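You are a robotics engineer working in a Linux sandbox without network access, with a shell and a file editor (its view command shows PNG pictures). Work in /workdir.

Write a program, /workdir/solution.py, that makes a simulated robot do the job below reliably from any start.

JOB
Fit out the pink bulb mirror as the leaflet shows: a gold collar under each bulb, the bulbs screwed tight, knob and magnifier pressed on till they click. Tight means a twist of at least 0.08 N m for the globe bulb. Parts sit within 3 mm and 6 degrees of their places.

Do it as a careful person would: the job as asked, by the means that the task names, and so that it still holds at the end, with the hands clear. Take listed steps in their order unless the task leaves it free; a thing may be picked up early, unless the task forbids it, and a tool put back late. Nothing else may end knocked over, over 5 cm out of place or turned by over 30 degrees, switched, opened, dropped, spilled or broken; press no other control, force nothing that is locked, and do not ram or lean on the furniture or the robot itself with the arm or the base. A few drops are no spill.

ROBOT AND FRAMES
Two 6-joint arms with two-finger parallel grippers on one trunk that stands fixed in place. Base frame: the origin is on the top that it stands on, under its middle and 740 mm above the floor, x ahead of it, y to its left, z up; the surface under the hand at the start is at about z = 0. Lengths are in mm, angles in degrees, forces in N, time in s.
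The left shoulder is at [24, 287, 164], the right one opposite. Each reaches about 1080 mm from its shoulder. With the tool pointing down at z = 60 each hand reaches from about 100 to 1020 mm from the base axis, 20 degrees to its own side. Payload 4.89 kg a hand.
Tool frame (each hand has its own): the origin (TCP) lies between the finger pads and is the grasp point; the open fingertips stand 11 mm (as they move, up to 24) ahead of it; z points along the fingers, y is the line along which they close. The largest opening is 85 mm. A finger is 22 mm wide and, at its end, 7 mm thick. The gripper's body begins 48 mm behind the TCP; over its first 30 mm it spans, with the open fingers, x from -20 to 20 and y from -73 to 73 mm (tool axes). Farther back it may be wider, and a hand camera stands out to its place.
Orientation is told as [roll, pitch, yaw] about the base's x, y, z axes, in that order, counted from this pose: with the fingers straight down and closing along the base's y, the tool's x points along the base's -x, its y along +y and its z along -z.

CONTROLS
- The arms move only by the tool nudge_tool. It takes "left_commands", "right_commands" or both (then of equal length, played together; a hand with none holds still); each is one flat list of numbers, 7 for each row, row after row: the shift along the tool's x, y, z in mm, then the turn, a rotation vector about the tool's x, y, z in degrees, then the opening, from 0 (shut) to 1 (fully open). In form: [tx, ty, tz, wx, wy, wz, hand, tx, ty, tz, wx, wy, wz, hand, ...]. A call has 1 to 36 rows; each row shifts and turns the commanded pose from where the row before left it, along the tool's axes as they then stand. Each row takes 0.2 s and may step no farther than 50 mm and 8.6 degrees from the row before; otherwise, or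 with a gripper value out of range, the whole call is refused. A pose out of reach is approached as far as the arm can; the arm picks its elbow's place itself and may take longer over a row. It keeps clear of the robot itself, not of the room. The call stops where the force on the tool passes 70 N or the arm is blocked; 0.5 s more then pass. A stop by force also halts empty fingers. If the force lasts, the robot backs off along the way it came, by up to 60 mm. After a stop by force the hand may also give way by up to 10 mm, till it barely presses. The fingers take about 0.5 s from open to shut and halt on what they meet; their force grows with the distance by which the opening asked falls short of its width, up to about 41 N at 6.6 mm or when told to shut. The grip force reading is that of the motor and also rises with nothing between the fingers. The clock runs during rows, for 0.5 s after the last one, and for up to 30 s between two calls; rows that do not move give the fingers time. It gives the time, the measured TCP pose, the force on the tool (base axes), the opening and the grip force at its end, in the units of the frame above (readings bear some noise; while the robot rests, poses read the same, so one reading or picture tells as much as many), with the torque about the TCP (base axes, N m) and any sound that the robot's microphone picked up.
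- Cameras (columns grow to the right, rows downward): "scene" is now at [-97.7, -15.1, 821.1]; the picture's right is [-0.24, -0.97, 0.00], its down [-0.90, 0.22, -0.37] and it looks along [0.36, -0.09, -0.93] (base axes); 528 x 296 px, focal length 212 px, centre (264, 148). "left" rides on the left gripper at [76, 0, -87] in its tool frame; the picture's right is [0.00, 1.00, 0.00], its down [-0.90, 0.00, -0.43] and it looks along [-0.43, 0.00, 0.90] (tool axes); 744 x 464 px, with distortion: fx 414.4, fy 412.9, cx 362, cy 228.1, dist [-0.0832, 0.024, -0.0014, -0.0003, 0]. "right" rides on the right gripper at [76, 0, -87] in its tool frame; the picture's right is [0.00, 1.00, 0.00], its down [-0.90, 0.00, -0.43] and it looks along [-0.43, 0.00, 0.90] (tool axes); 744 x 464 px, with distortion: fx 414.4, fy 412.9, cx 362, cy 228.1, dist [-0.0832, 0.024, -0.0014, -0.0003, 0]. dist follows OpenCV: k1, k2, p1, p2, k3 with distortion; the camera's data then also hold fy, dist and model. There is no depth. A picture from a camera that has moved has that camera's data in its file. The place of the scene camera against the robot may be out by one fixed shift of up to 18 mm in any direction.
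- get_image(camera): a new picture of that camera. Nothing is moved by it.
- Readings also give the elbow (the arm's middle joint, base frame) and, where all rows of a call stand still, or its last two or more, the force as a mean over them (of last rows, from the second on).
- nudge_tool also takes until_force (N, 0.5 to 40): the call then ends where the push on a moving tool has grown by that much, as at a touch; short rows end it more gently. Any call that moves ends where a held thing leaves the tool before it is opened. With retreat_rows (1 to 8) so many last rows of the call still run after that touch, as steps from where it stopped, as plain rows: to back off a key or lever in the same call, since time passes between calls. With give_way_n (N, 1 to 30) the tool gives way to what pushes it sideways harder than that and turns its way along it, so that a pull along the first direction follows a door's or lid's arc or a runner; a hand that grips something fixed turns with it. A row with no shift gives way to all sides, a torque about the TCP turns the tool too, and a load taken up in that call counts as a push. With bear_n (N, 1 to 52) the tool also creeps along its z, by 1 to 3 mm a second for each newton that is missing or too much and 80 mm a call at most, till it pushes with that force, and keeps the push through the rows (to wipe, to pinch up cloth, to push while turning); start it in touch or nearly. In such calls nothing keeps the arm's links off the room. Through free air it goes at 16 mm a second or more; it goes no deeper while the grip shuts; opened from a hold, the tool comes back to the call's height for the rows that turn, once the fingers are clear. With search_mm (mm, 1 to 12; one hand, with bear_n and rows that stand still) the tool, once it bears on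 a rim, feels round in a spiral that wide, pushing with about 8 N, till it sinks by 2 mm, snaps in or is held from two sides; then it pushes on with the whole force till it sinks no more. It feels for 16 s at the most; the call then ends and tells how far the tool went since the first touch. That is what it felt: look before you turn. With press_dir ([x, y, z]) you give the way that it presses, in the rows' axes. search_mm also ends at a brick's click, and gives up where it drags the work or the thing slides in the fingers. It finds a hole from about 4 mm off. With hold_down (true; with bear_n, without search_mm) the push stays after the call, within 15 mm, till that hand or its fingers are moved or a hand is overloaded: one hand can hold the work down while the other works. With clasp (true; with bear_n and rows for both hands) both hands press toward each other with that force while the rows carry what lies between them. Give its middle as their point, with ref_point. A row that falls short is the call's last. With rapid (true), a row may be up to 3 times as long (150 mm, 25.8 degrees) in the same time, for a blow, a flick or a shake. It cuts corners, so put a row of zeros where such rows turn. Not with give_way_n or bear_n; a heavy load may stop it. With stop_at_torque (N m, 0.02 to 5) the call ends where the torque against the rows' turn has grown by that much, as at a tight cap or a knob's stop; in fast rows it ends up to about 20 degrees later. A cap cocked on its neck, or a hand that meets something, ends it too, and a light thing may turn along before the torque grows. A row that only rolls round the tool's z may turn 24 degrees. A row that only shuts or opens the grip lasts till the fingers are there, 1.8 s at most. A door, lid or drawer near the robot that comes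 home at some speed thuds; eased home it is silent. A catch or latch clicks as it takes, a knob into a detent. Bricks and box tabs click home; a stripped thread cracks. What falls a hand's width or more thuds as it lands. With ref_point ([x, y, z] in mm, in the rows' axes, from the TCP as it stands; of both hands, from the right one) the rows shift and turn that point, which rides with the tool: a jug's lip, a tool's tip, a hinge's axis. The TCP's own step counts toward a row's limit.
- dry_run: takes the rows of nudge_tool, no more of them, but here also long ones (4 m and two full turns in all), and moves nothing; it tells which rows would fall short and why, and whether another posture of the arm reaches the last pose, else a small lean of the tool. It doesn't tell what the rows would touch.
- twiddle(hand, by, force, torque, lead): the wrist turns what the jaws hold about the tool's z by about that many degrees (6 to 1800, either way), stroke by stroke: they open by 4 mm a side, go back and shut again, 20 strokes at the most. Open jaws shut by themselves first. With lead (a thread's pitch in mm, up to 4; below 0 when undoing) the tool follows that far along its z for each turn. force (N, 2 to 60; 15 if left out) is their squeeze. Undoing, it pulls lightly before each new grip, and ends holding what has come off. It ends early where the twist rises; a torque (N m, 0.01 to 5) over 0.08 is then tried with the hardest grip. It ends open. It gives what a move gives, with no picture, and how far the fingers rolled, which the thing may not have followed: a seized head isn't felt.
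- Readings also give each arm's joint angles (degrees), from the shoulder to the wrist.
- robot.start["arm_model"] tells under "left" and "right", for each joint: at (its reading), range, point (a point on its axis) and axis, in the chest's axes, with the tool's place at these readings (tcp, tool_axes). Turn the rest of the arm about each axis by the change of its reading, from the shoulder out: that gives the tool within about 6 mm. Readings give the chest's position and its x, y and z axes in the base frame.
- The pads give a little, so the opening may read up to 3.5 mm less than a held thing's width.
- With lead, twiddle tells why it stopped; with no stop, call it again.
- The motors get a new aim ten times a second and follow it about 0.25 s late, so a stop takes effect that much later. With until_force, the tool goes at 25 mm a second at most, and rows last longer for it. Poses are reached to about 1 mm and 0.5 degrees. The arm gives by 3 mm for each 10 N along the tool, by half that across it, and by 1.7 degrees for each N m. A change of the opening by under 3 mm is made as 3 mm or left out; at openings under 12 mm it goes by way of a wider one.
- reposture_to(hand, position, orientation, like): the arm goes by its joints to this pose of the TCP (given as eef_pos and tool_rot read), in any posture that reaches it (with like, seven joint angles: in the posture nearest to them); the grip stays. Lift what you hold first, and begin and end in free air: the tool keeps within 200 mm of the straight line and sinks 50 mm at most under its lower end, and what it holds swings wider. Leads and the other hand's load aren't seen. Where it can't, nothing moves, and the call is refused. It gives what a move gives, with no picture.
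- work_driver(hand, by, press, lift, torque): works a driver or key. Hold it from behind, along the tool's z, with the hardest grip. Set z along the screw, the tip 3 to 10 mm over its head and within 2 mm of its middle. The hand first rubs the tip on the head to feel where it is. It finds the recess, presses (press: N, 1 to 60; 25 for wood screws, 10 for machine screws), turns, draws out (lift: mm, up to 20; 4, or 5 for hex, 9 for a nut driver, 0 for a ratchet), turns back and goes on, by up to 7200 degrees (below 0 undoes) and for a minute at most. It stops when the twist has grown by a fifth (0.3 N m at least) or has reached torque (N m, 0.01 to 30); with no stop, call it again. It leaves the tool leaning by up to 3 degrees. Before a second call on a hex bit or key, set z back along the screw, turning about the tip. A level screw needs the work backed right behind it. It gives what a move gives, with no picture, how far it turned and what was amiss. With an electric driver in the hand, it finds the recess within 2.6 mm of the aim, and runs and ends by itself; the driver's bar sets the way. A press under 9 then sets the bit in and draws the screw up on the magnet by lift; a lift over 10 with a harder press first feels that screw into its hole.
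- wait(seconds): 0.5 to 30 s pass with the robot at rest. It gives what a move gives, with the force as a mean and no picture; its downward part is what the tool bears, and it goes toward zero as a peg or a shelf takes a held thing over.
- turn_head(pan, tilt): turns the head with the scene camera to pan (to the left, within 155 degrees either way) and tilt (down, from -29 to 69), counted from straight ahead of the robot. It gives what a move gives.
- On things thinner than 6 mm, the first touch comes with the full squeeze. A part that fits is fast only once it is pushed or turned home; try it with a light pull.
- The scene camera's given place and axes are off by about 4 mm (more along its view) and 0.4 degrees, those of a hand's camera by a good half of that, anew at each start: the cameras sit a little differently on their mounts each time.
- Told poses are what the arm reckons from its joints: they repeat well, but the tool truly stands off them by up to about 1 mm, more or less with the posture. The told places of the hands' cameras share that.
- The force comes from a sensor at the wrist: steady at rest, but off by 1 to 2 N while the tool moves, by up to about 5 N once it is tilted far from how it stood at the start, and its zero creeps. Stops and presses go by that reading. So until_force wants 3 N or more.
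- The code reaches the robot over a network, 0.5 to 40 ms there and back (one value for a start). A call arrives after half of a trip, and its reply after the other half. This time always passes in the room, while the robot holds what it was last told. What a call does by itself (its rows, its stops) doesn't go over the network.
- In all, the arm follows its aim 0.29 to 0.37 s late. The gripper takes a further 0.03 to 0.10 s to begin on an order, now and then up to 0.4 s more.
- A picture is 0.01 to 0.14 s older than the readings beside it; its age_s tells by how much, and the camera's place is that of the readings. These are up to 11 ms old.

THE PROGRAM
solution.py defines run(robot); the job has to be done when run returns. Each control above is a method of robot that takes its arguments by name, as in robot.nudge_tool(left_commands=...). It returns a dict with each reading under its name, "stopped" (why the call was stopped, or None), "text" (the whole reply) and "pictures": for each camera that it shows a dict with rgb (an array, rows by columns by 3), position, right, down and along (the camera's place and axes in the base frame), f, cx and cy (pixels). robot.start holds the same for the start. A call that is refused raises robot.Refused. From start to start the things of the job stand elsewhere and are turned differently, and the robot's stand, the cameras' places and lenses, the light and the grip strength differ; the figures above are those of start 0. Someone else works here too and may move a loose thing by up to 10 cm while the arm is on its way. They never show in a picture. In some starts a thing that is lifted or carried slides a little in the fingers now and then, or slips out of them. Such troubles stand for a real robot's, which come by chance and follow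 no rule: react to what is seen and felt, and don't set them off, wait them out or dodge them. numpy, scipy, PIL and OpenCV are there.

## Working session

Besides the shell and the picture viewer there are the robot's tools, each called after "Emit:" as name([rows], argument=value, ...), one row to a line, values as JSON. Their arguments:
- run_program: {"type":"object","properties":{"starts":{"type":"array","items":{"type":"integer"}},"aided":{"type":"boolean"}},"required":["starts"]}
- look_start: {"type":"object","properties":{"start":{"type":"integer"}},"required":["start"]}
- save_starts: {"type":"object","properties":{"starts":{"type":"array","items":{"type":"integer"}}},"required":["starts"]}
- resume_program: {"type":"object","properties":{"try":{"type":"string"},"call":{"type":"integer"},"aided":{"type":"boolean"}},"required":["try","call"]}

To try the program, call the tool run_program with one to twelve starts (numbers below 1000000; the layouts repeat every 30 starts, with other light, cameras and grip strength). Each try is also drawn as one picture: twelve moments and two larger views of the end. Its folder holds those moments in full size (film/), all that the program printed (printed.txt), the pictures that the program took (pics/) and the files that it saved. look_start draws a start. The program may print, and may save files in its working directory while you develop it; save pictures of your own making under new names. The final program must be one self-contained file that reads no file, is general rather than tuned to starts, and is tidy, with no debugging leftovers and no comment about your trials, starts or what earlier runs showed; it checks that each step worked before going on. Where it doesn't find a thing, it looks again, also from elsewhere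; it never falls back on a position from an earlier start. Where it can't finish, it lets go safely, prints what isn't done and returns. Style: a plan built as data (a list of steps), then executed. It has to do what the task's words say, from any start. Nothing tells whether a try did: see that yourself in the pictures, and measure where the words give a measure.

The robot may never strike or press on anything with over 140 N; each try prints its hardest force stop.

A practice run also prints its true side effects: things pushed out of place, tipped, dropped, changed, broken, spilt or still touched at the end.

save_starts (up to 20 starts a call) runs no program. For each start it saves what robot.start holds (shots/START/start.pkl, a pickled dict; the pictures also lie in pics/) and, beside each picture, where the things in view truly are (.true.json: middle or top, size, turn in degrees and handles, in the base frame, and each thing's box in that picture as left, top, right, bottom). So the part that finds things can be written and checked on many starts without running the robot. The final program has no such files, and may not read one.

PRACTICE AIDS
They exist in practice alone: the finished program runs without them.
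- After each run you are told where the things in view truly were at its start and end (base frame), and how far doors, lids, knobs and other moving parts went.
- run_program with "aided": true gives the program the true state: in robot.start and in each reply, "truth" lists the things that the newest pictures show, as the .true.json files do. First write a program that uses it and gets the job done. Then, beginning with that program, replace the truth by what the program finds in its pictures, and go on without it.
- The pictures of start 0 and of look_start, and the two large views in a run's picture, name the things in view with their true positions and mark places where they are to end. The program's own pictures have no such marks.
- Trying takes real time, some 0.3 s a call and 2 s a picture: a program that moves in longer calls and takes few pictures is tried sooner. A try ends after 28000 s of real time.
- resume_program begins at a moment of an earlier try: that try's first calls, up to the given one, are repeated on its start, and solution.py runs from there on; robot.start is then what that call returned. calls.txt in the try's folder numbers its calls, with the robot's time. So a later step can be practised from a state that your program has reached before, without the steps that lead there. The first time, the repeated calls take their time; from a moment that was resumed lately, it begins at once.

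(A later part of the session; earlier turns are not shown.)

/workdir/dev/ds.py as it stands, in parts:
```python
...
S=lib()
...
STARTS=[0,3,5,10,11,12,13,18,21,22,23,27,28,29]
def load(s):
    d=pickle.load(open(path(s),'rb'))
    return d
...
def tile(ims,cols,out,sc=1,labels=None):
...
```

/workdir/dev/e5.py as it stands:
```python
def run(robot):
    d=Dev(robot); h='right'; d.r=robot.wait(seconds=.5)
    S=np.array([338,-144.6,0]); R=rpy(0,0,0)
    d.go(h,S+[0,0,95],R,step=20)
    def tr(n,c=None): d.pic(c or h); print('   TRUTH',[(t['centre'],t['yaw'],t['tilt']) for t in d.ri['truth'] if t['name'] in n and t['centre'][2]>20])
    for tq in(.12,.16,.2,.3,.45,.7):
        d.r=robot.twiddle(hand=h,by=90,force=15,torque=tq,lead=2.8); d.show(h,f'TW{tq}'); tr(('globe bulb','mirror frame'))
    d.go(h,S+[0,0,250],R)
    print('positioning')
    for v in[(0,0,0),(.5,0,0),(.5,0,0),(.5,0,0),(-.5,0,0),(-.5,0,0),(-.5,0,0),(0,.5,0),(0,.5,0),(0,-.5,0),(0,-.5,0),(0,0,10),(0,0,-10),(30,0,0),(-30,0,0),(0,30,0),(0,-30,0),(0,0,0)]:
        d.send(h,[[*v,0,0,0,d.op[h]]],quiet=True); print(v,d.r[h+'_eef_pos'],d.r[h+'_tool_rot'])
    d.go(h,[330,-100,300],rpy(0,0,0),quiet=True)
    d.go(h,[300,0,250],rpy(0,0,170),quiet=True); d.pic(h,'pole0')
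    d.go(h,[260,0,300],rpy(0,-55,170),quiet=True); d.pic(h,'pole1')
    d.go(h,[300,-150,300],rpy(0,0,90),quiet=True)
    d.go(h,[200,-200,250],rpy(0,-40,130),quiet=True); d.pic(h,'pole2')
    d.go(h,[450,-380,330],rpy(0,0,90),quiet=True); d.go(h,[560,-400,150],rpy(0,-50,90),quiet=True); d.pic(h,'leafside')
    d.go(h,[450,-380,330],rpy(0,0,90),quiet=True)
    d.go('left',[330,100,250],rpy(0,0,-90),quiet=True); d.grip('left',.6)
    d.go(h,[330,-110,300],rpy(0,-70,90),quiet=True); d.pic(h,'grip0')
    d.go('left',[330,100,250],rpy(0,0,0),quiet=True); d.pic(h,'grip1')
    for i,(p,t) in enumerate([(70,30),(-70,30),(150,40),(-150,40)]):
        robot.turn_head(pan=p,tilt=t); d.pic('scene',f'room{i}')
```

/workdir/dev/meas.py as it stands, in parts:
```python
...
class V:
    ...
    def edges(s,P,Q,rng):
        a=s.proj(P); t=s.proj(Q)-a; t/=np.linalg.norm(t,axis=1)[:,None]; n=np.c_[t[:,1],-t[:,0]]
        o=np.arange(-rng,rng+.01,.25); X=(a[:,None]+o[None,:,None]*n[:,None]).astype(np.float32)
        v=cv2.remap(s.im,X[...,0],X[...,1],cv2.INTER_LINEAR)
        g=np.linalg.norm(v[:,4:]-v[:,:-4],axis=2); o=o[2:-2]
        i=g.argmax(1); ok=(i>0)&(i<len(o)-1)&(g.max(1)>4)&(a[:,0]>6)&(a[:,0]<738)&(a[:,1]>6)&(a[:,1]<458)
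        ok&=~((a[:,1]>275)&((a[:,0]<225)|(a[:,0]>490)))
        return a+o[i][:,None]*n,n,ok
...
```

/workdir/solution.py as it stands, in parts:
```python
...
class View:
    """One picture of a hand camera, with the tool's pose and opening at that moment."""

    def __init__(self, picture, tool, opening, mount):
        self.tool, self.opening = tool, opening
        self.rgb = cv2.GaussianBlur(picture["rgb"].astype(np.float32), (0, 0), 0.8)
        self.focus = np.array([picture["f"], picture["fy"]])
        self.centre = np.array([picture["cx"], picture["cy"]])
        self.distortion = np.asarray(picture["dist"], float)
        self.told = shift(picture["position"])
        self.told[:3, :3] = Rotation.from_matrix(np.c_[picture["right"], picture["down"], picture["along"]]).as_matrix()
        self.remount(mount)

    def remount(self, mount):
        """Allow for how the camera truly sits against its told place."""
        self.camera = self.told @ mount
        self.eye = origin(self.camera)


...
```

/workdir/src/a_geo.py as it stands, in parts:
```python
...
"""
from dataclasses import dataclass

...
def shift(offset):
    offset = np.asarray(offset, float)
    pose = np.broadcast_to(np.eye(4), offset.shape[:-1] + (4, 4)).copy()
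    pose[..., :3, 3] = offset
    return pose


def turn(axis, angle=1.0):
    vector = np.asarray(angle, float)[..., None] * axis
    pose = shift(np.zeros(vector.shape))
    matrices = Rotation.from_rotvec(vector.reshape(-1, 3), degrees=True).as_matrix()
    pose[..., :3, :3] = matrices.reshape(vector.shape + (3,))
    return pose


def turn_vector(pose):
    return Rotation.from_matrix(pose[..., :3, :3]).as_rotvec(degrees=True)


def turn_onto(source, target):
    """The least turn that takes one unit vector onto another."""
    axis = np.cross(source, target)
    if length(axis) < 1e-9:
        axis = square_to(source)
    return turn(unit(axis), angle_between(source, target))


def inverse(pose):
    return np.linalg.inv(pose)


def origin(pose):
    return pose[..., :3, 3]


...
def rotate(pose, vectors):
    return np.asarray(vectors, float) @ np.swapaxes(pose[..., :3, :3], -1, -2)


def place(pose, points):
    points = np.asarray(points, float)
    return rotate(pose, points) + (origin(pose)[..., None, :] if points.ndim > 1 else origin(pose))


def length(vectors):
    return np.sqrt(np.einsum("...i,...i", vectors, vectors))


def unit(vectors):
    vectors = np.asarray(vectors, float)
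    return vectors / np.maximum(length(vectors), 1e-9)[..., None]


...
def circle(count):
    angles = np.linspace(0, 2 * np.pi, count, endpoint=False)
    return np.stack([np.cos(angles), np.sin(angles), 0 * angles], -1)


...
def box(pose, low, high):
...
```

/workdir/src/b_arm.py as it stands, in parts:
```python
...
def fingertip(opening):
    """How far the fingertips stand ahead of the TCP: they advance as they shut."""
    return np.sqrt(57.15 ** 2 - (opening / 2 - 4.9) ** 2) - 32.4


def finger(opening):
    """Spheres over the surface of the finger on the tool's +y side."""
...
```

View /workdir/view/a.png

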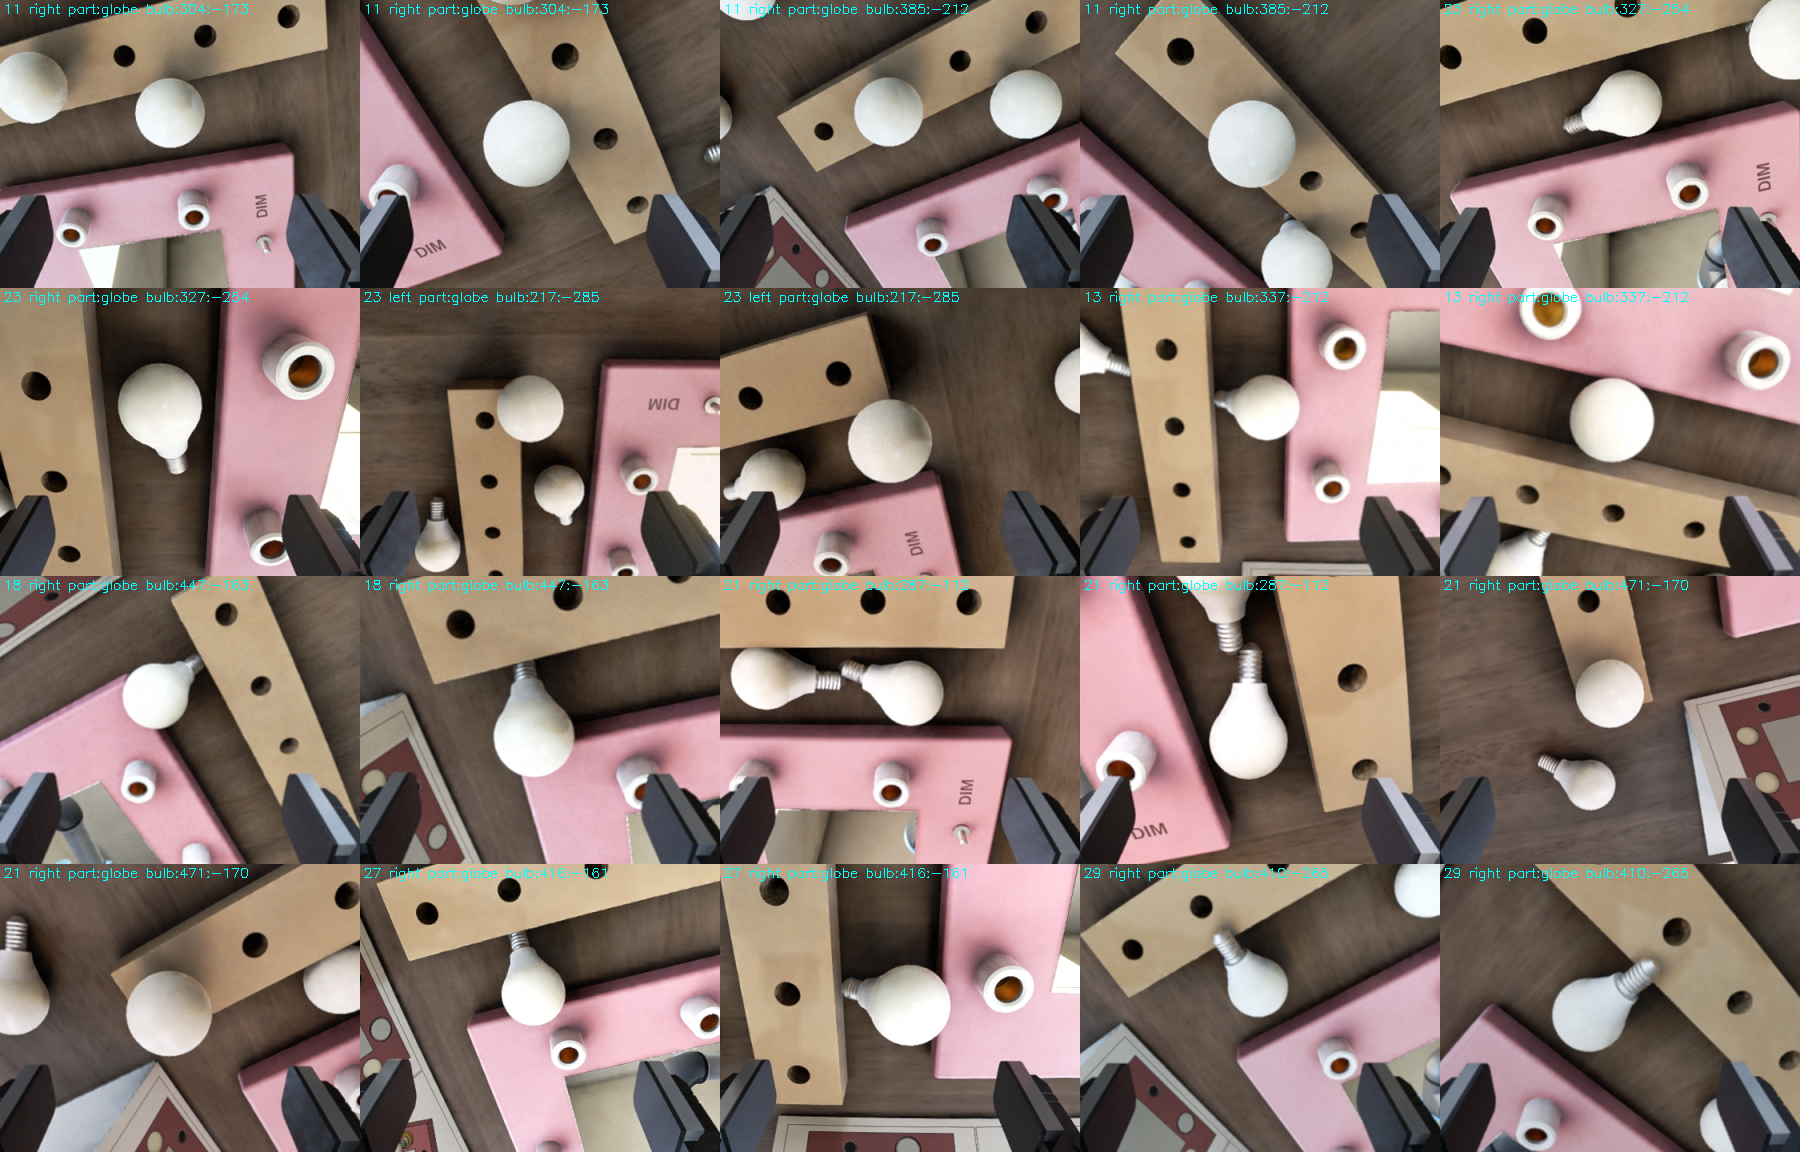

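```bash
cd /workdir; cat > src/c_view.py <<'E'
# ------------------------------------------------------------------------------------------------
# Pictures
# ------------------------------------------------------------------------------------------------

FAINT_EDGE = 4.0
EDGE_BINS = 8
CHART_HEIGHT, CHART_STEP = 15.0, 1.25
CHART_LOW, CHART_HIGH = np.array([-120, -640]), np.array([760, 640])


def sample(image, pixels):
    """The image's values at pixels (column, row) of any shape; zero outside."""
    flat = pixels.reshape(-1, 2).astype(np.float32)
    padded = np.resize(flat, (len(flat) // 512 + 1, 512, 2))
    values = cv2.remap(image, padded, None, cv2.INTER_LINEAR).reshape((-1,) + image.shape[2:])
    return values[:len(flat)].reshape(pixels.shape[:-1] + image.shape[2:])


def slopes(image):
    return cv2.Sobel(image, -1, 1, 0, scale=1 / 8), cv2.Sobel(image, -1, 0, 1, scale=1 / 8)


def edge_field(image):
    """For each pixel, a complex number: twice the edge's normal angle, and its clearness from 0 to 1."""
    across, down = slopes(image)
    field = (across ** 2 - down ** 2).sum(-1) + 2j * (across * down).sum(-1)
    return field / (np.abs(field) + FAINT_EDGE ** 2)


class View:
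    """One picture of a hand camera, with the tool's pose and opening at that moment."""

    def __init__(self, picture, tool, opening, mount):
        self.tool = tool
        self.rgb = cv2.GaussianBlur(picture["rgb"].astype(np.float32), (0, 0), 0.7)
        self.slopes = slopes(self.rgb)
        self.focus = np.array([picture["f"], picture["fy"]])
        self.centre = np.array([picture["cx"], picture["cy"]])
        self.distortion = np.asarray(picture["dist"], float)
        self.told = shift(picture["position"])
        self.told[:3, :3] = Rotation.from_matrix(np.c_[picture["right"], picture["down"], picture["along"]]).as_matrix()
        self.remount(mount)
        self.clear = self.beside_fingers(opening)

    def remount(self, mount):
        """Allow for how the camera truly sits against its told place."""
        self.camera = self.told @ mount
        self.eye = origin(self.camera)

    def project(self, points):
        local = (points - self.eye) @ self.camera[:3, :3]
        depth = np.maximum(local[..., 2], 1)
        x, y = np.clip(local[..., 0] / depth, -1.5, 1.5), np.clip(local[..., 1] / depth, -1.5, 1.5)
        k1, k2, p1, p2, k3 = self.distortion
        square = x * x + y * y
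        swell = 1 + square * (k1 + square * (k2 + square * k3)) + 2 * (p1 * y + p2 * x)
        return np.stack([x * swell + p2 * square, y * swell + p1 * square], -1) * self.focus + self.centre

    def beside_fingers(self, opening):
        """A mask of the pixels that the fingers don't cover."""
        mask = np.zeros(self.rgb.shape[:2], np.uint8)
        mask[3:-3, 3:-3] = 1
        one = finger(opening)
        bulge = np.r_[np.eye(3), -np.eye(3)]
        for spheres in (one, one * (1, -1, 1, 1)):
            for group in (spheres[spheres[:, 2] > fingertip(opening) - 44], spheres[spheres[:, 3] > 0]):
                points = group[:, None, :3] + (group[:, None, 3:] + 1.5) * bulge
                pixels = self.project(place(self.tool, points.reshape(-1, 3)))
                cv2.fillConvexPoly(mask, cv2.convexHull(pixels.round().astype(np.int32)), 0)
        return mask

    def shows(self, points, blockers=()):
        """Which points are in the picture with no finger or blocker in front of them."""
        shown = sample(self.clear, self.project(points)) > 0
        if len(blockers) and shown.any():
            steps = np.cumsum(np.linspace(0.7, 9, 60))
            rays = points[shown, None] + steps[:, None] * unit(self.eye - points[shown])[:, None]
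            shown[shown] = np.min([distance(rays).min(-1) for distance in blockers], 0) > -0.3
        return shown

    def colours(self, points, blockers=()):
        return sample(self.rgb, self.project(points[self.shows(points, blockers)]))

    def normals(self, points, tangents):
        """Where points of an outline are in the picture, and the directions across it there."""
        pixels = self.project(points)
        along = unit(self.project(points + 0.3 * tangents) - pixels)
        return pixels, np.stack([along[..., 1], -along[..., 0]], -1)

    def strength(self, pixels, normals):
        """How steeply the colour changes along the normals, less its change at right angles to them."""
        across, down = (sample(slope, pixels) for slope in self.slopes)
        x, y = normals[..., :1], normals[..., 1:]
        return np.maximum(length(across * x + down * y) - 0.7 * length(across * y - down * x), 0)

    def nearest_edges(self, pixels, normals, reach):
        """For each pixel, how far along its normal the likeliest edge is, and how clear that is."""
        offsets = np.arange(-reach - 1, reach + 1.01, 0.5)
        strength = self.strength(pixels[:, None] + offsets[:, None] * normals[:, None], normals[:, None])
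        before, at, after = strength[:, :-2], strength[:, 1:-1], strength[:, 2:]
        clearness = np.where((at > before) & (at >= after), at ** 2 / (at ** 2 + FAINT_EDGE ** 2), 0)
        merit = clearness * at ** 0.3 * np.exp(-0.7 * (offsets[1:-1] / reach) ** 2)
        best = np.arange(len(pixels)), merit.argmax(1)
        between = 0.25 * (after - before)[best] / np.maximum((2 * at - before - after)[best], 1e-6)
        return offsets[1:-1][best[1]] + np.clip(between, -0.25, 0.25), clearness[best]

    def edge_maps(self, spread):
        """For each direction, how much likelier than chance an edge is within so many pixels."""
        field = edge_field(self.rgb)
        maps = []
        for angle in np.arange(EDGE_BINS) * 2 * np.pi / EDGE_BINS:
            agreeing = np.clip(3 * (field * np.exp(-1j * angle)).real - 2, 0, 1).astype(np.float32)
            disc = cv2.getStructuringElement(cv2.MORPH_ELLIPSE, (2 * spread + 1,) * 2)
            maps.append((cv2.dilate(cv2.blur(agreeing, (2, 2)), disc) - 0.4) * self.clear)
        return np.array(maps, np.float32)

    @cached_property
    def chart(self):
        """The edges of the picture as seen from straight above: the lowest corner, and the edge field."""
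        reach = 1.15 * (self.eye[2] - CHART_HEIGHT)
        low, high = np.maximum(self.eye[:2] - reach, CHART_LOW), np.minimum(self.eye[:2] + reach, CHART_HIGH)
        y, x = np.meshgrid(*(np.arange(low[i], high[i], CHART_STEP) for i in (1, 0)), indexing="ij")
        pixels = self.project(np.stack([x, y, np.full(x.shape, CHART_HEIGHT)], -1))
        clear = cv2.erode(sample(self.clear, pixels), np.ones((3, 3), np.uint8))
        return low, edge_field(sample(self.rgb, pixels)) * clear

    def circles(self, radius, height, least):
        """The centres of level circles of this radius at this height that show at least so clearly."""
        low, field = self.chart
        scale = (self.eye[2] - CHART_HEIGHT) / max(self.eye[2] - height, 60)
        size = radius * scale / CHART_STEP
        y, x = np.mgrid[-int(size) - 3:int(size) + 4, -int(size) - 3:int(size) + 4]
        ring = np.exp(-0.5 * (np.hypot(x, y) - size) ** 2 + 2j * np.arctan2(y, x))
        ring /= np.abs(ring).sum()
        votes = cv2.filter2D(np.float32(field.real), -1, ring.real) + cv2.filter2D(np.float32(field.imag), -1, ring.imag)
        rows, columns = np.nonzero((votes >= least) & (votes == cv2.dilate(votes, np.ones((15, 15), np.uint8))))
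        charted = np.c_[low + np.c_[columns, rows] * CHART_STEP, np.full(len(rows), CHART_HEIGHT)]
        return self.eye + (charted - self.eye) / scale, votes[rows, columns]

E
git init -q 2>/dev/null; sed -i 's/^from dataclasses import dataclass/from dataclasses import dataclass\nfrom functools import cached_property/' src/a_geo.py
cat > src/e_shape.py <<'E'
# ------------------------------------------------------------------------------------------------
# Shapes, and fitting them to pictures. An outline is a pair: points, and the tangents there.
# ------------------------------------------------------------------------------------------------

def joined(outlines):
    return tuple(np.concatenate(column) for column in zip(*outlines))


def carried(pose, outline):
    return place(pose, outline[0]), rotate(pose, outline[1])


def hoop(radius, height, spacing=2.5):
    ring = circle(max(8, int(2 * np.pi * radius / spacing)))
    return radius * ring + height * Z, np.cross(Z, ring)


def line(start, end, spacing):
    way = np.subtract(end, start, dtype=float)
    count = max(1, int(round(length(way) / spacing)))
    return start + (np.arange(count)[:, None] + 0.5) / count * way, np.tile(unit(way), (count, 1))


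def oblong(low, high, height, spacing):
    corners = np.array([(low[0], low[1], height), (high[0], low[1], height),
                        (high[0], high[1], height), (low[0], high[1], height)], float)
    return joined(line(start, end, spacing) for start, end in zip(corners, np.roll(corners, -1, 0)))


class Turned:
    """A solid of revolution about z: a closed profile of (radius, height), with a ball at the origin if given."""
    GRAIN, MARGIN = 0.25, 8

    def __init__(self, profile, rims, flanks, ball=0.0):
        self.profile, self.ball = np.array(profile, float), ball
        self.rims = joined(hoop(*self.profile[index]) for index in rims)
        self.flanks = [self.profile[index:index + 2] for index in flanks]
        self.high = np.maximum(self.profile.max(0), ball) + self.MARGIN
        self.low = np.array([-self.high[0], min(self.profile[:, 1].min(), -ball) - self.MARGIN])
        inside = np.zeros(self.cells(self.high)[::-1] + 1, np.uint8)
        for side in (1, -1):
            cv2.fillPoly(inside, [self.cells(self.profile * (side, 1))], 1)
        if ball:
            cv2.circle(inside, self.cells(np.zeros(2)), int(ball / self.GRAIN), 1, -1)
        gaps = [cv2.distanceTransform(mask, cv2.DIST_L2, cv2.DIST_MASK_PRECISE) for mask in (1 - inside, inside)]
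        self.gaps = (gaps[0] - np.maximum(gaps[1] - 1, 0)) * self.GRAIN

    def cells(self, points):
        return ((points - self.low) / self.GRAIN).round().astype(np.int32)

    def solid(self, pose):
        back = inverse(pose)

        def distance(points):
            local = place(back, points)
            flat = np.stack([length(local[..., :2]), local[..., 2]], -1)
            near = np.clip(flat, self.low, self.high)
            cells = self.cells(near)
            return self.gaps[cells[..., 1], cells[..., 0]] + length(flat - near)
        return distance

    def outline(self, eye):
        """The rims, and the contours that the flanks and the ball have from this eye."""
        outlines = [self.rims]
        out, aside = unit(eye * (1, 1, 0)), unit(np.cross(Z, eye))
        for (r0, z0), (r1, z1) in self.flanks:
            cosine = (r0 + (r1 - r0) / (z1 - z0) * (eye[2] - z0)) / max(length(eye[:2]), 1e-6)
            for sine in np.sqrt(1 - cosine ** 2) * np.array([1, -1]) if abs(cosine) < 0.98 else ():
                spoke = cosine * out + sine * aside
                outlines.append(line(r0 * spoke + z0 * Z, r1 * spoke + z1 * Z, 1.5))
        if self.ball:
            share = self.ball / length(eye)
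            outlines.append(carried(turn_onto(Z, unit(eye)), hoop(self.ball * np.sqrt(1 - share ** 2), self.ball * share)))
        return joined(outlines)

    def seen(self, pose, view, blockers=()):
        """The part of the outline that shows in a view, in the shape's own frame."""
        points, tangents = self.outline(place(inverse(pose), view.eye))
        shown = view.shows(place(pose, points), [self.solid(pose), *blockers])
        return points[shown], tangents[shown]


class Assembly:
    """A shape of straight edges and blocks, with turned pieces standing on it."""

    def __init__(self, edges, blocks, pieces=()):
        self.edges, self.blocks, self.pieces = edges, blocks, pieces

    def solids(self, pose):
        return ([box(pose @ where, low, high) for where, low, high in self.blocks]
                + [piece.solid(pose @ where) for where, piece in self.pieces])

    def seen(self, pose, view, blockers=()):
        shown = view.shows(place(pose, self.edges[0]), [*self.solids(pose), *blockers])
        outlines = [(self.edges[0][shown], self.edges[1][shown])]
        return joined(outlines + [carried(where, piece.seen(pose @ where, view, blockers)) for where, piece in self.pieces])


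@dataclass
class Fit:
    """A fitted pose, with the share and the number of the outline's points that lie on edges."""
    pose: np.ndarray
    support: float
    points: float


def nudged(pose, change, axes=np.eye(4)):
    """The pose shifted along, and turned about, axes through its own origin."""
    return (shift(origin(pose) + rotate(axes, change[:3])) @ turn(rotate(axes, change[3:]))
            @ shift(-origin(pose)) @ pose)


def fit(shape, pose, views, slack, reaches=(5, 3, 2, 1.5), blockers=(), axes=np.eye(4), mount_slack=None):
    """Move a shape till its outline lies on the views' edges.

    slack tells by how much the pose may be off, along and about the axes. With mount_slack, the
    camera's place on its mount is fitted too.
    """
    slack = np.r_[slack, np.zeros(6) if mount_slack is None else mount_slack].astype(float)
    free = np.flatnonzero(slack)
    mounts = [inverse(view.told) @ view.camera for view in views]

    def posed(change):
        if mount_slack is not None:
            for view, mount in zip(views, mounts):
                view.remount(mount @ nudged(np.eye(4), change[6:]))
        return nudged(pose, change[:6], axes)

    def pixels_of(outlines, change):
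        now = posed(change)
        return np.concatenate([view.project(place(now, points)) for view, (points, _) in zip(views, outlines)])

    change = np.zeros(12)
    for reach in reaches:
        now = posed(change)
        outlines = [shape.seen(now, view, blockers) for view in views]
        across = [view.normals(*carried(now, outline)) for view, outline in zip(views, outlines)]
        pixels, normals = joined(across)
        if len(pixels) < 12:
            return Fit(now, 0.0, 0.0)
        offsets, clearness = joined(view.nearest_edges(*pair, reach) for view, pair in zip(views, across) if len(pair[0]))
        rates = np.array([((pixels_of(outlines, change + 0.01 * step) - pixels) * normals).sum(1) / 0.01
                          for step in np.eye(12)[free]]).reshape(len(free), len(pixels)).T
        step = np.zeros(len(free))
        for _ in range(4):
            weights = clearness / (1 + ((offsets - rates @ step) / (0.3 * reach)) ** 2) ** 2
            step = np.linalg.solve((rates.T * weights) @ rates + np.diag(4 / slack[free] ** 2),
                                   (rates.T * weights) @ offsets - 4 * change[free] / slack[free] ** 2)
        change[free] += step
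    matched = clearness * (np.abs(offsets - rates @ step) < 1)
    return Fit(posed(change), matched.mean(), matched.sum())


def rank(outline, poses, views, spread):
    """For each pose, how well the outline meets edges in the views, give or take so many pixels."""
    scores = np.zeros(len(poses))
    for view in views:
        maps = view.edge_maps(spread)
        for chunk in np.array_split(np.arange(len(poses)), len(poses) // 2000 + 1):
            pixels, normals = view.normals(*carried(poses[chunk], outline))
            bins = np.round(np.arctan2(normals[..., 1], normals[..., 0]) * EDGE_BINS / np.pi).astype(int) % EDGE_BINS
            cells = np.clip(pixels.round().astype(int), 0, np.array(maps.shape[:0:-1]) - 1)
            scores[chunk] += maps[bins, cells[..., 1], cells[..., 0]].sum(1)
    return scores

E
cat > src/f_kit.py <<'E'
# ------------------------------------------------------------------------------------------------
# The kit's measures
# ------------------------------------------------------------------------------------------------

FRAME_TOP, SOCKET_TOP = 28.0, 52.0
SOCKETS = [shift((u, v, 0)) for u, v in ((0, 102), (118, 60), (-118, 60), (118, -45), (-118, -45))]
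SHAFT, STUD = shift((62.3, -104, 0)), shift((-55, -102, 0))

SOCKET_SHAPE = Turned([(13, 28), (13, 50.4), (11.6, 52), (8.8, 52), (7.45, 50.4), (7.45, 47.5), (7.45, 28)],
                      rims=(1, 2, 3, 4, 5), flanks=(0,))
SHAFT_SHAPE = Turned([(7, 28), (7, 31), (3, 31), (3, 42.8), (2, 44), (0, 44), (0, 28)], rims=(1,), flanks=(2,))
STUD_SHAPE = Turned([(9, 28), (9, 31), (5, 31), (5, 37.8), (4, 39), (0, 39), (0, 28)], rims=(1, 4), flanks=(2,))
FRAME = Assembly(joined([oblong((-150, -135), (150, 135), FRAME_TOP, 8), oblong((-84, -66), (84, 70), FRAME_TOP, 8)]),
                 [(np.eye(4), (-150, -135, 0), (150, 135, FRAME_TOP))],
                 [(where, SOCKET_SHAPE) for where in SOCKETS] + [(SHAFT, SHAFT_SHAPE), (STUD, STUD_SHAPE)])

E
mv src/d_rig.py src/g_rig.py
cat > dev/v1.py <<'E'
from ds import *
import time
def truth_pose(d,name):
    t=[t for t in d['truth'] if t['name']==name][0]
    return S.shift([*t['centre'][:2],0])@S.turn(S.Z,t['yaw'])
def draw(v,shape,pose,im=None,sc=1,col=(0,255,0),blockers=()):
    if im is None:
        im=v.raw.copy(); im[v.clear==0]=im[v.clear==0]//2+np.uint8([0,0,100]); im=cv2.resize(im,None,fx=sc,fy=sc,interpolation=cv2.INTER_CUBIC)
    p,_=shape.seen(pose,v,blockers)
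    if len(p):
        for q in v.project(S.place(pose,p)): cv2.circle(im,(int((q[0]+.5)*sc),int((q[1]+.5)*sc)),1 if sc>1 else 0,col,-1)
    return im
if __name__=='__main__':
  mounts={}
  for s in STARTS:
    d=load(s); F=truth_pose(d,'mirror frame')
    for h in('right','left'):
        vs=[view(e) for e in d['data'] if e['hand']==h and e['tag'] in('frame','survey0')]
        t=time.time()
        f=S.fit(S.FRAME,F,vs,(5,5,0,0,0,3),(10,8,6,4,3,2,1.5,1.5),mount_slack=(5,5,5,.5,.5,.5))
        m=S.inverse(vs[0].told)@vs[0].camera; mounts[s,h]=m
        print(s,h,S.origin(f.pose)[:2]-S.origin(F)[:2],'%.2f'%S.turn_vector(S.inverse(F)@f.pose)[2],'sup %.2f'%f.support,S.origin(m),S.turn_vector(m),'%.1fs'%(time.time()-t))
        mounts[s,h,'frame']=f.pose
        if s==0 and h=='left': tile([draw(v,S.FRAME,f.pose,sc=2) for v in vs[1:3]],1,'view/a.png')
  pickle.dump(mounts,open('dev/mounts.pkl','wb'))
E
python3 dev/v1.py
```

```text
0 right [1.18 0.46] 0.03 sup 0.58 [2.77 0.37 1.99] [-0.    0.1  -0.07] 1.0s
0 left [ 0.17 -0.14] -0.15 sup 0.57 [1.67 2.73 3.27] [ 0.17 -0.    0.03] 1.1s
3 right [1.74 0.21] -0.15 sup 0.60 [-2.01  0.57 -0.33] [0.11 0.05 0.12] 1.0s
3 left [ 0.49 -1.43] -0.20 sup 0.57 [2.22 0.13 0.9 ] [-0.01 -0.03 -0.08] 1.0s
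5 right [ 1.54 -0.98] 0.27 sup 0.62 [ 0.36 -1.4  -3.26] [-0.14  0.17 -0.13] 1.1s
5 left [ 1.15 -0.79] 0.24 sup 0.59 [-0.21  0.38 -0.93] [-0.18  0.24  0.04] 1.1s
10 right [-0.13 -1.88] -0.25 sup 0.58 [ 0.07  0.46 -4.7 ] [0.04 0.08 0.15] 0.7s
10 left [-0.24 -0.63] -0.14 sup 0.59 [ 0.52 -0.46  1.06] [-0.08 -0.09 -0.04] 0.7s
11 right [-0.73  0.65] 0.27 sup 0.58 [0.4  2.83 4.27] [-0.12  0.01  0.17] 0.7s
11 left [0.33 0.61] 0.49 sup 0.60 [ 0.91  1.49 -0.37] [-0.07  0.11 -0.03] 0.7s
12 right [ 0.08 -0.77] -0.02 sup 0.57 [ 0.56 -0.41 -2.85] [ 0.07  0.03 -0.09] 0.7s
12 left [ 0.04 -0.18] -0.08 sup 0.59 [ 2.06 -0.76 -0.91] [-0.03  0.11 -0.12] 0.6s
13 right [-0.88 -0.8 ] -0.38 sup 0.55 [ 0.53 -1.73 -2.93] [ 0.3  -0.09  0.04] 1.0s
13 left [-1.05  0.82] -0.32 sup 0.57 [-1.05 -0.06 -0.61] [-0.17 -0.05 -0.15] 1.0s
18 right [1.45 2.06] -0.02 sup 0.56 [ 0.38  0.39 -2.44] [-0.17 -0.25 -0.04] 1.0s
18 left [1.3  0.66] 0.51 sup 0.57 [ 2.15 -1.43 -4.39] [-0.02  0.12 -0.14] 1.0s
21 right [1.66 0.32] -0.02 sup 0.58 [1.22 0.01 1.22] [-0.13 -0.23 -0.23] 1.2s
21 left [ 0.61 -0.7 ] 0.15 sup 0.57 [ 1.22 -0.34 -1.84] [ 0.16 -0.06 -0.11] 1.1s
22 right [0.57 0.93] 0.56 sup 0.60 [-1.14  0.56 -0.28] [ 0.1  -0.07  0.1 ] 1.1s
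22 left [ 1.24 -0.12] 0.34 sup 0.57 [-2.17 -0.64 -0.36] [-0.02  0.06  0.  ] 1.1s
23 right [2.07 0.96] -0.03 sup 0.58 [ 0.8  -1.71  1.45] [-0.23 -0.01  0.2 ] 1.1s
23 left [ 0.64 -0.28] 0.01 sup 0.56 [-0.47 -0.69 -2.41] [0.18 0.18 0.07] 1.1s
27 right [-1.6  -0.37] 0.18 sup 0.58 [ 2.05  1.98 -4.58] [-0.01  0.07 -0.26] 1.1s
27 left [-1.29  0.81] 0.34 sup 0.57 [ 0.57  0.77 -2.45] [0.12 0.19 0.05] 1.1s
28 right [-1.36 -0.17] 0.10 sup 0.51 [ 0.38 -1.61 -4.09] [0.26 0.06 0.03] 1.1s
28 left [0.11 0.79] -0.15 sup 0.57 [-0.19 -0.11  1.3 ] [0.09 0.02 0.05] 1.1s
29 right [1.16 0.15] 0.07 sup 0.57 [ 1.62  0.91 -2.6 ] [-0.06  0.05  0.06] 1.0s
29 left [ 0.14 -0.15] 0.16 sup 0.59 [ 2.    1.27 -1.51] [-0.12  0.19  0.06] 1.0s
```

View /workdir/view/a.png

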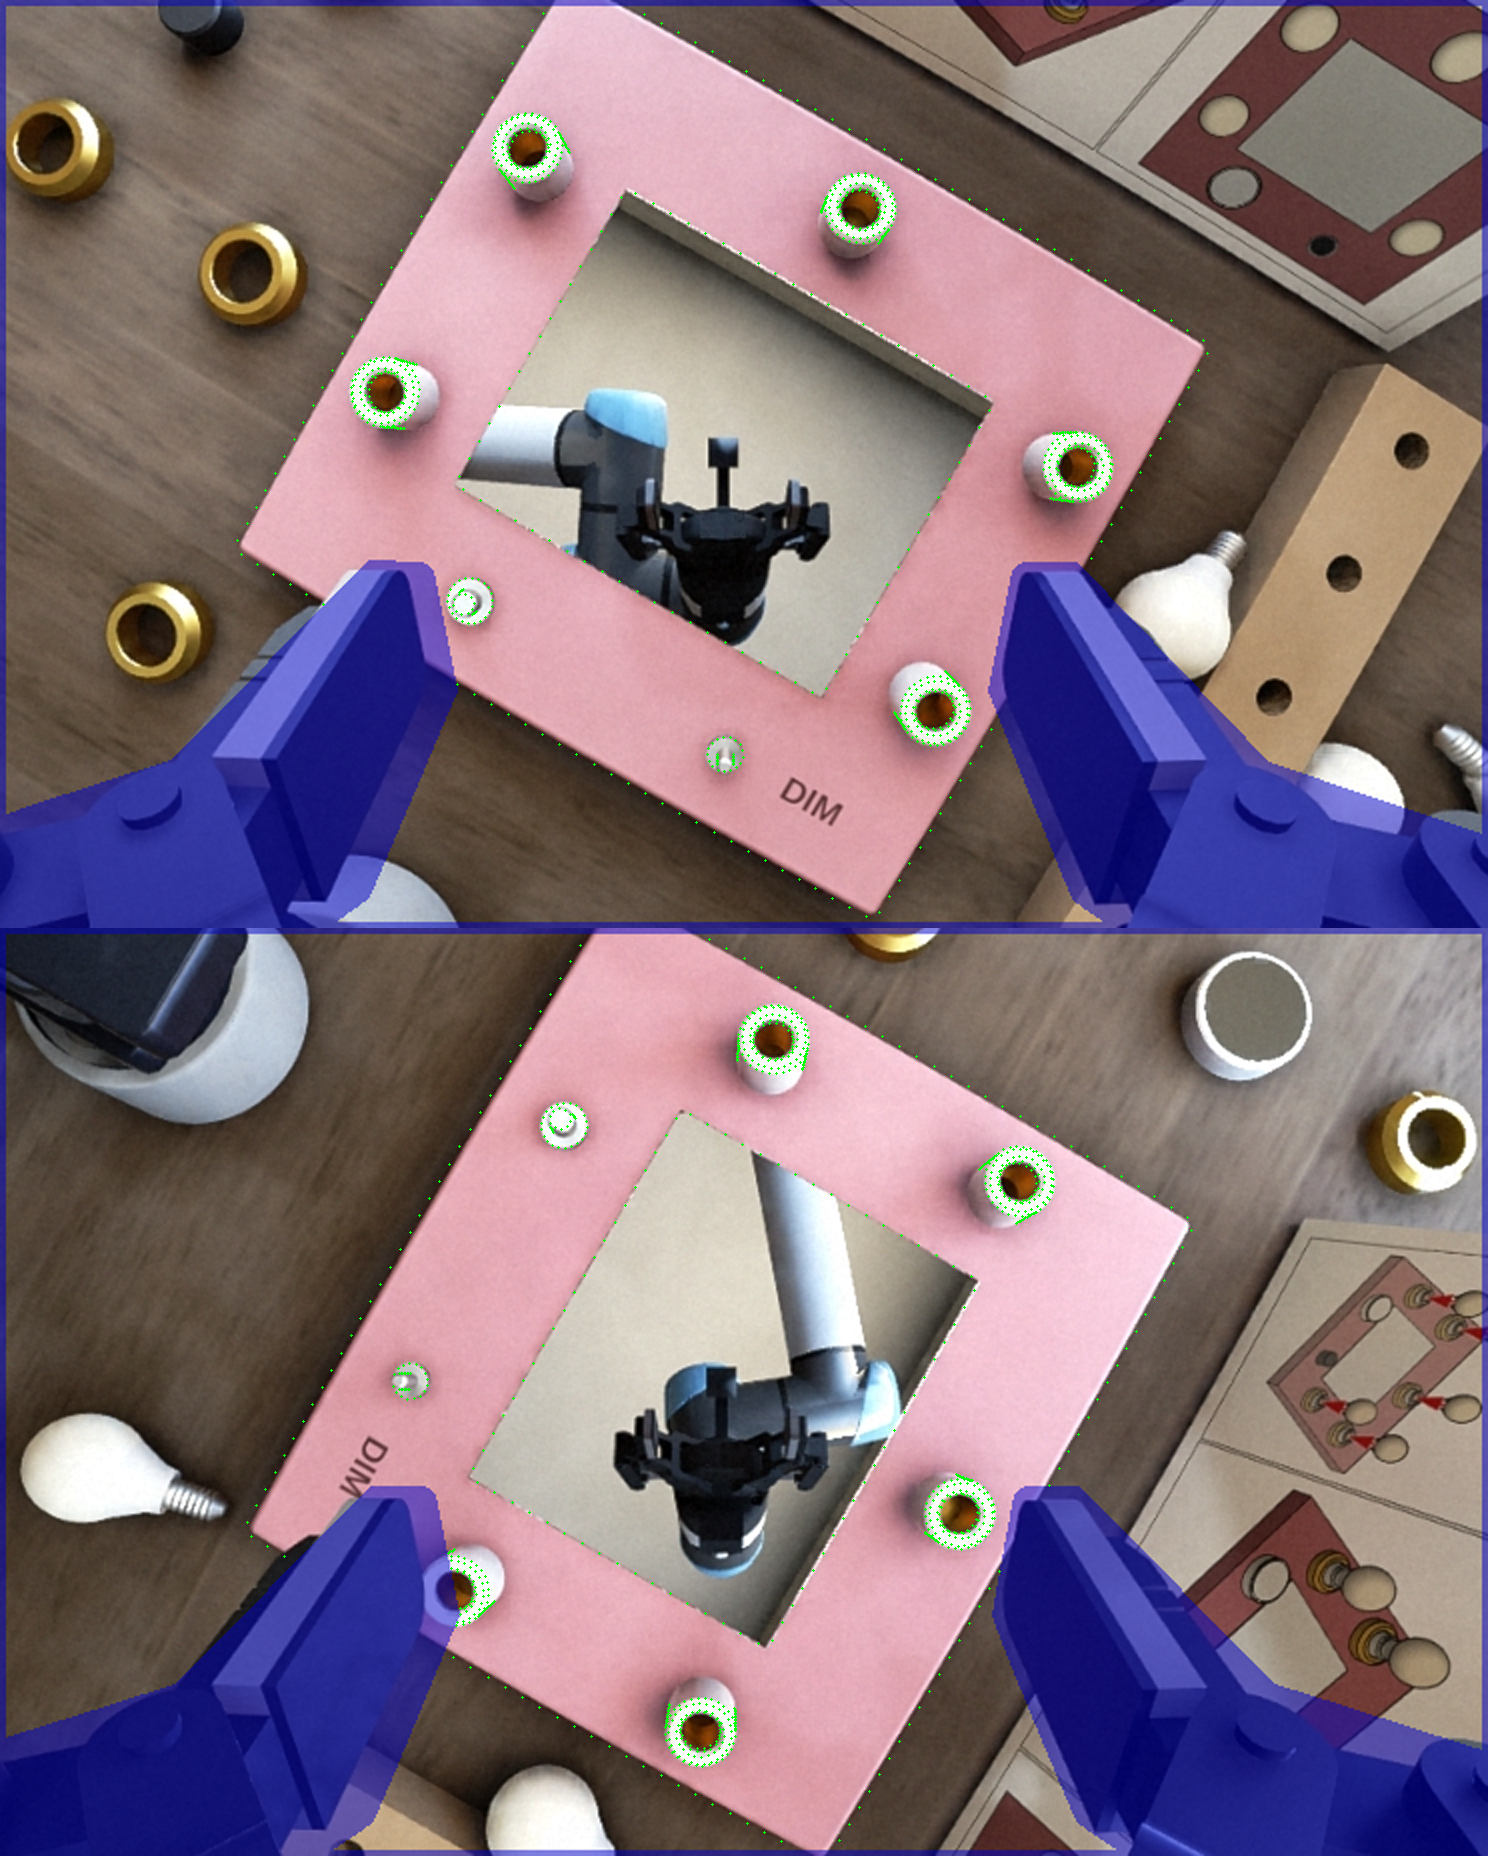

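```bash
cd /workdir; cat > dev/v2.py <<'E'
from v1 import *
import sys
M=pickle.load(open('dev/mounts.pkl','rb'))
def prof(v,pose,outl,solids,R=4):
    p,t=S.carried(pose,outl); ok=v.shows(p,solids); p,t=p[ok],t[ok]
    if len(p)==0: return None
    out=np.cross(t,S.Z)
    o=np.arange(-R,R+.01,.25)
    P=p[:,None]+o[None,:,None]*out[:,None]
    px,n=v.normals(P,np.broadcast_to(t[:,None],P.shape))
    st=v.strength(px,n)
    e=S.unit(v.eye-p); face=(e*out).sum(1)
    return st,face,o
feats={}
for i,(a,b) in enumerate([((-150,-135),(150,-135)),((150,-135),(150,135)),((150,135),(-150,135)),((-150,135),(-150,-135))]): feats['out%d'%i]=S.line(np.array([*a,28.]),np.array([*b,28.]),5)
for i,(a,b) in enumerate([((-84,-66),(84,-66)),((84,-66),(84,70)),((84,70),(-84,70)),((-84,70),(-84,-66))]): feats['glass%d'%i]=S.line(np.array([*a,28.]),np.array([*b,28.]),5)
for r,z in((13,28),(13,50.4),(11.6,52),(8.8,52),(7.45,50.4),(7.45,47.5)): feats[f'sock{r},{z}']=S.joined(S.carried(w,S.hoop(r,z,1.5)) for w in S.SOCKETS)
feats['shaft']=S.carried(S.SHAFT,S.hoop(7,31,1));feats['stud']=S.carried(S.STUD,S.hoop(9,31,1))
acc={k:[] for k in feats}
for s in STARTS[:8]:
    d=load(s)
    for e in d['data']:
        if e['tag'].startswith('survey'): continue
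        v=view(e,M[s,e['hand']]); F=M[s,e['hand'],'frame']; sol=S.FRAME.solids(F)
        for k,o in feats.items():
            r=prof(v,F,o,sol)
            if r: acc[k].append(r)
for k,l in acc.items():
    st=np.concatenate([x[0] for x in l]); f=np.concatenate([x[1] for x in l]); o=l[0][2]
    txt=''
    for lo,hi in((-.7,-.4),(-.4,-.15),(-.15,.15),(.15,.4),(.4,.7)):
        m=(f>lo)&(f<hi)
        if m.sum()<20: txt+='   --------      ';continue
        a=st[m].mean(0); i=a.argmax(); txt+='  %5.2f(%4.1f,n%4d)'%(o[i],a[i],m.sum())
    print('%-14s'%k,txt)
E
python3 dev/v2.py
```

```text
out0             -3.00(49.4,n 137)  -1.75(70.5,n3400)  -0.50(28.5,n 272)  -0.75(17.6,n 348)  -1.75(15.7,n 343)
out1             -1.75(66.2,n2124)  -1.50(55.5,n 935)   0.00(41.6,n 160)   0.75(22.7,n 199)   0.75(27.0,n 521)
out2             -1.75(65.8,n 214)  -1.50(74.0,n3432)   0.00(42.8,n 128)   0.00(24.5,n 256)   0.50(26.0,n 227)
out3             -1.50(70.5,n2303)  -1.50(61.2,n 828)  -0.25(51.4,n 443)   4.00(20.7,n 366)   1.50(16.1,n 510)
glass0            0.25(34.0,n 109)  -0.50(26.9,n2245)   0.50(15.6,n  78)  -1.25(34.6,n 133)  -1.75(37.7,n 174)
glass1            1.25(34.1,n  22)   0.00(20.0,n1741)   0.50(23.2,n  97)  -0.50(22.8,n  56)  -0.75(25.0,n 188)
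glass2            0.50(16.8,n  44)  -0.75(44.0,n2254)  -0.50(33.0,n  56)  -2.00(19.3,n  50)  -0.75(31.2,n 100)
glass3            --------        -0.50(31.3,n1806)  -0.50(22.1,n  54)  -1.00(24.3,n 125)  -1.00(21.0,n 166)
sock13,28         --------         0.00(14.2,n  63)   0.00(24.9,n4464)   0.00(18.4,n6285)   0.25(15.0,n1119)
sock13,50.4       0.00(33.9,n2056)   0.00(36.2,n5498)   0.00(39.4,n4832)   0.00(24.8,n6196)   0.00(21.8,n 792)
sock11.6,52      -4.00(35.6,n1760)  -4.00(55.2,n4954)  -4.00(80.9,n4292)  -3.75(96.7,n5453)  -3.00(86.9,n 661)
sock8.8,52       -2.50(69.3,n1121)  -2.00(79.1,n3785)  -1.50(84.0,n3206)  -1.00(96.3,n4194)  -0.25(86.7,n 504)
sock7.45,50.4    -0.25(70.5,n 815)  -0.25(83.5,n3358)  -0.25(91.1,n2841)   0.00(99.2,n3610)   0.00(89.5,n 397)
sock7.45,47.5     1.25(59.9,n 765)   0.50(79.3,n3448)  -0.25(82.9,n2722)  -0.50(88.6,n  32)   --------      
shaft             0.25(14.5,n 154)  -0.25(18.1,n1138)  -4.00(22.1,n 919)  -0.25(29.9,n1029)  -0.25(34.4,n 178)
stud              0.25(17.8,n 146)   0.25(35.4,n1510)   0.00(38.2,n1214)  -0.25(42.5,n1285)  -0.25(25.2,n 224)
```

```bash
cd /workdir; cat > dev/v3.py <<'E'
from v1 import *
from scipy.optimize import least_squares
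from scipy.sparse import lil_matrix
M=pickle.load(open('dev/mounts.pkl','rb'))
names='u1 v0 v1 v2 shu shv stu stv gu0 gu1 gv0 gv1 gz ro zo ri zi rb rsh rst zfl'.split()
g0=np.array([118,102,60,-45,62.3,-104,-55,-102,-83.2,83.5,-65.2,69.1,29.5,13,50.4,7.3,50.4,13,7,9,31])
def model(g):
    p=dict(zip(names,g)); o=[]
    ring=S.circle(24); tg=np.cross(S.Z,ring)
    for u,v in((0,p['v0']),(p['u1'],p['v1']),(-p['u1'],p['v1']),(p['u1'],p['v2']),(-p['u1'],p['v2'])):
        for r,z in((p['ro'],p['zo']),(p['ri'],p['zi']),(p['rb'],28)): o.append((ring*r+(u,v,z),tg))
    o.append((ring*p['rsh']+(p['shu'],p['shv'],p['zfl']),tg)); o.append((ring*p['rst']+(p['stu'],p['stv'],p['zfl']),tg))
    c=np.array([(p['gu0'],p['gv0'],p['gz']),(p['gu1'],p['gv0'],p['gz']),(p['gu1'],p['gv1'],p['gz']),(p['gu0'],p['gv1'],p['gz'])])
    sh=((np.arange(20)+.5)/20)[:,None]
    for a,b in zip(c,np.roll(c,-1,0)): o.append((a+sh*(b-a),np.tile(S.unit(b-a),(20,1))))
    return S.joined(o)
keys=[(s,h) for s in STARTS[:10] for h in('right','left')]
V={k:[view(e,M[k]) for e in load(k[0])['data'] if e['hand']==k[1] and e['tag'] in('frame','survey0')] for k in keys}
x=np.r_[g0,np.zeros(9*len(keys))]; G=len(g0)
def setup(k,i,x):
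    c=x[G+9*i:G+9*i+9]
    for v in V[k]: v.remount(M[k]@S.nudged(np.eye(4),c[3:]))
    return S.nudged(M[k+('frame',)],np.r_[c[:2],0,0,0,c[2]])
for reach in(2.5,1.5,1.5):
    obs={}; P,T=model(x[:G])
    for i,k in enumerate(keys):
        F=setup(k,i,x); sol=S.FRAME.solids(F); obs[k]=[]
        for v in V[k]:
            p,t=S.carried(F,(P,T)); ok=np.flatnonzero(v.shows(p+0.4*S.unit(v.eye-p),sol)); px,n=v.normals(p[ok],t[ok]); o,c=v.nearest_edges(px,n,reach)
            m=c>.6; obs[k].append((ok[m],(px+o[:,None]*n)[m],n[m]))
    def res(x):
        P,T=model(x[:G]); r=[]
        for i,k in enumerate(keys):
            F=setup(k,i,x)
            for v,(ok,q,n) in zip(V[k],obs[k]): r.append(((v.project(S.place(F,P[ok]))-q)*n).sum(1))
        return np.concatenate(r+[(x[:G]-g0)/np.where(np.isin(names,['v0','v1','v2']),.3,1),(x[G:].reshape(-1,9)/[9,9,9,9,9,9,.3,.3,.3]).ravel()])
    n=len(res(x)); sp=lil_matrix((n,len(x)),dtype=int); sp[:,:G]=1; a=0
    for i,k in enumerate(keys):
        m=sum(len(o[0]) for o in obs[k]); sp[a:a+m,G+9*i:G+9*i+9]=1; a+=m
    for j in range(G,len(x)): sp[a+j,j]=1
    r=least_squares(res,x,jac_sparsity=sp,loss='cauchy',f_scale=.4,max_nfev=12,x_scale=np.r_[np.ones(G),np.tile([1,1,.2,1,1,1,.2,.2,.2],len(keys))]); x=r.x
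    print(np.median(abs(r.fun)),{n:round(float(v),2) for n,v in zip(names,x[:G])})
print(x[G:].reshape(-1,9).mean(0),x[G:].reshape(-1,9).std(0))
print(np.mean([S.origin(M[k]) for k in keys],0)+x[G:].reshape(-1,9).mean(0)[3:6])
E
time python3 dev/v3.py
```

```text
0.22079056880633657 {'u1': 117.96, 'v0': 101.98, 'v1': 60.02, 'v2': -44.93, 'shu': 62.22, 'shv': -104.11, 'stu': -54.98, 'stv': -102.22, 'gu0': -83.18, 'gu1': 83.51, 'gv0': -65.27, 'gv1': 68.88, 'gz': 29.47, 'ro': 12.98, 'zo': 50.35, 'ri': 7.26, 'zi': 50.28, 'rb': 12.95, 'rsh': 6.9, 'rst': 9.0, 'zfl': 31.09}
0.22282682860344194 {'u1': 117.99, 'v0': 102.0, 'v1': 60.03, 'v2': -44.94, 'shu': 62.21, 'shv': -104.13, 'stu': -54.98, 'stv': -102.23, 'gu0': -83.14, 'gu1': 83.48, 'gv0': -65.27, 'gv1': 68.85, 'gz': 29.45, 'ro': 12.99, 'zo': 50.31, 'ri': 7.26, 'zi': 50.22, 'rb': 12.97, 'rsh': 6.89, 'rst': 9.01, 'zfl': 31.1}
0.22028211695578956 {'u1': 118.02, 'v0': 102.02, 'v1': 60.05, 'v2': -44.96, 'shu': 62.2, 'shv': -104.13, 'stu': -54.97, 'stv': -102.23, 'gu0': -83.13, 'gu1': 83.47, 'gv0': -65.27, 'gv1': 68.85, 'gz': 29.46, 'ro': 12.99, 'zo': 50.21, 'ri': 7.26, 'zi': 50.13, 'rb': 12.99, 'rsh': 6.89, 'rst': 9.0, 'zfl': 31.1}
[-0.03 -0.01  0.   -0.   -0.   -0.01 -0.   -0.    0.  ] [0.04 0.02 0.   0.01 0.01 0.05 0.   0.   0.  ]
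[ 0.52  0.13 -0.68]
real	0m36.928s
user	0m38.817s
sys	0m2.041s
```

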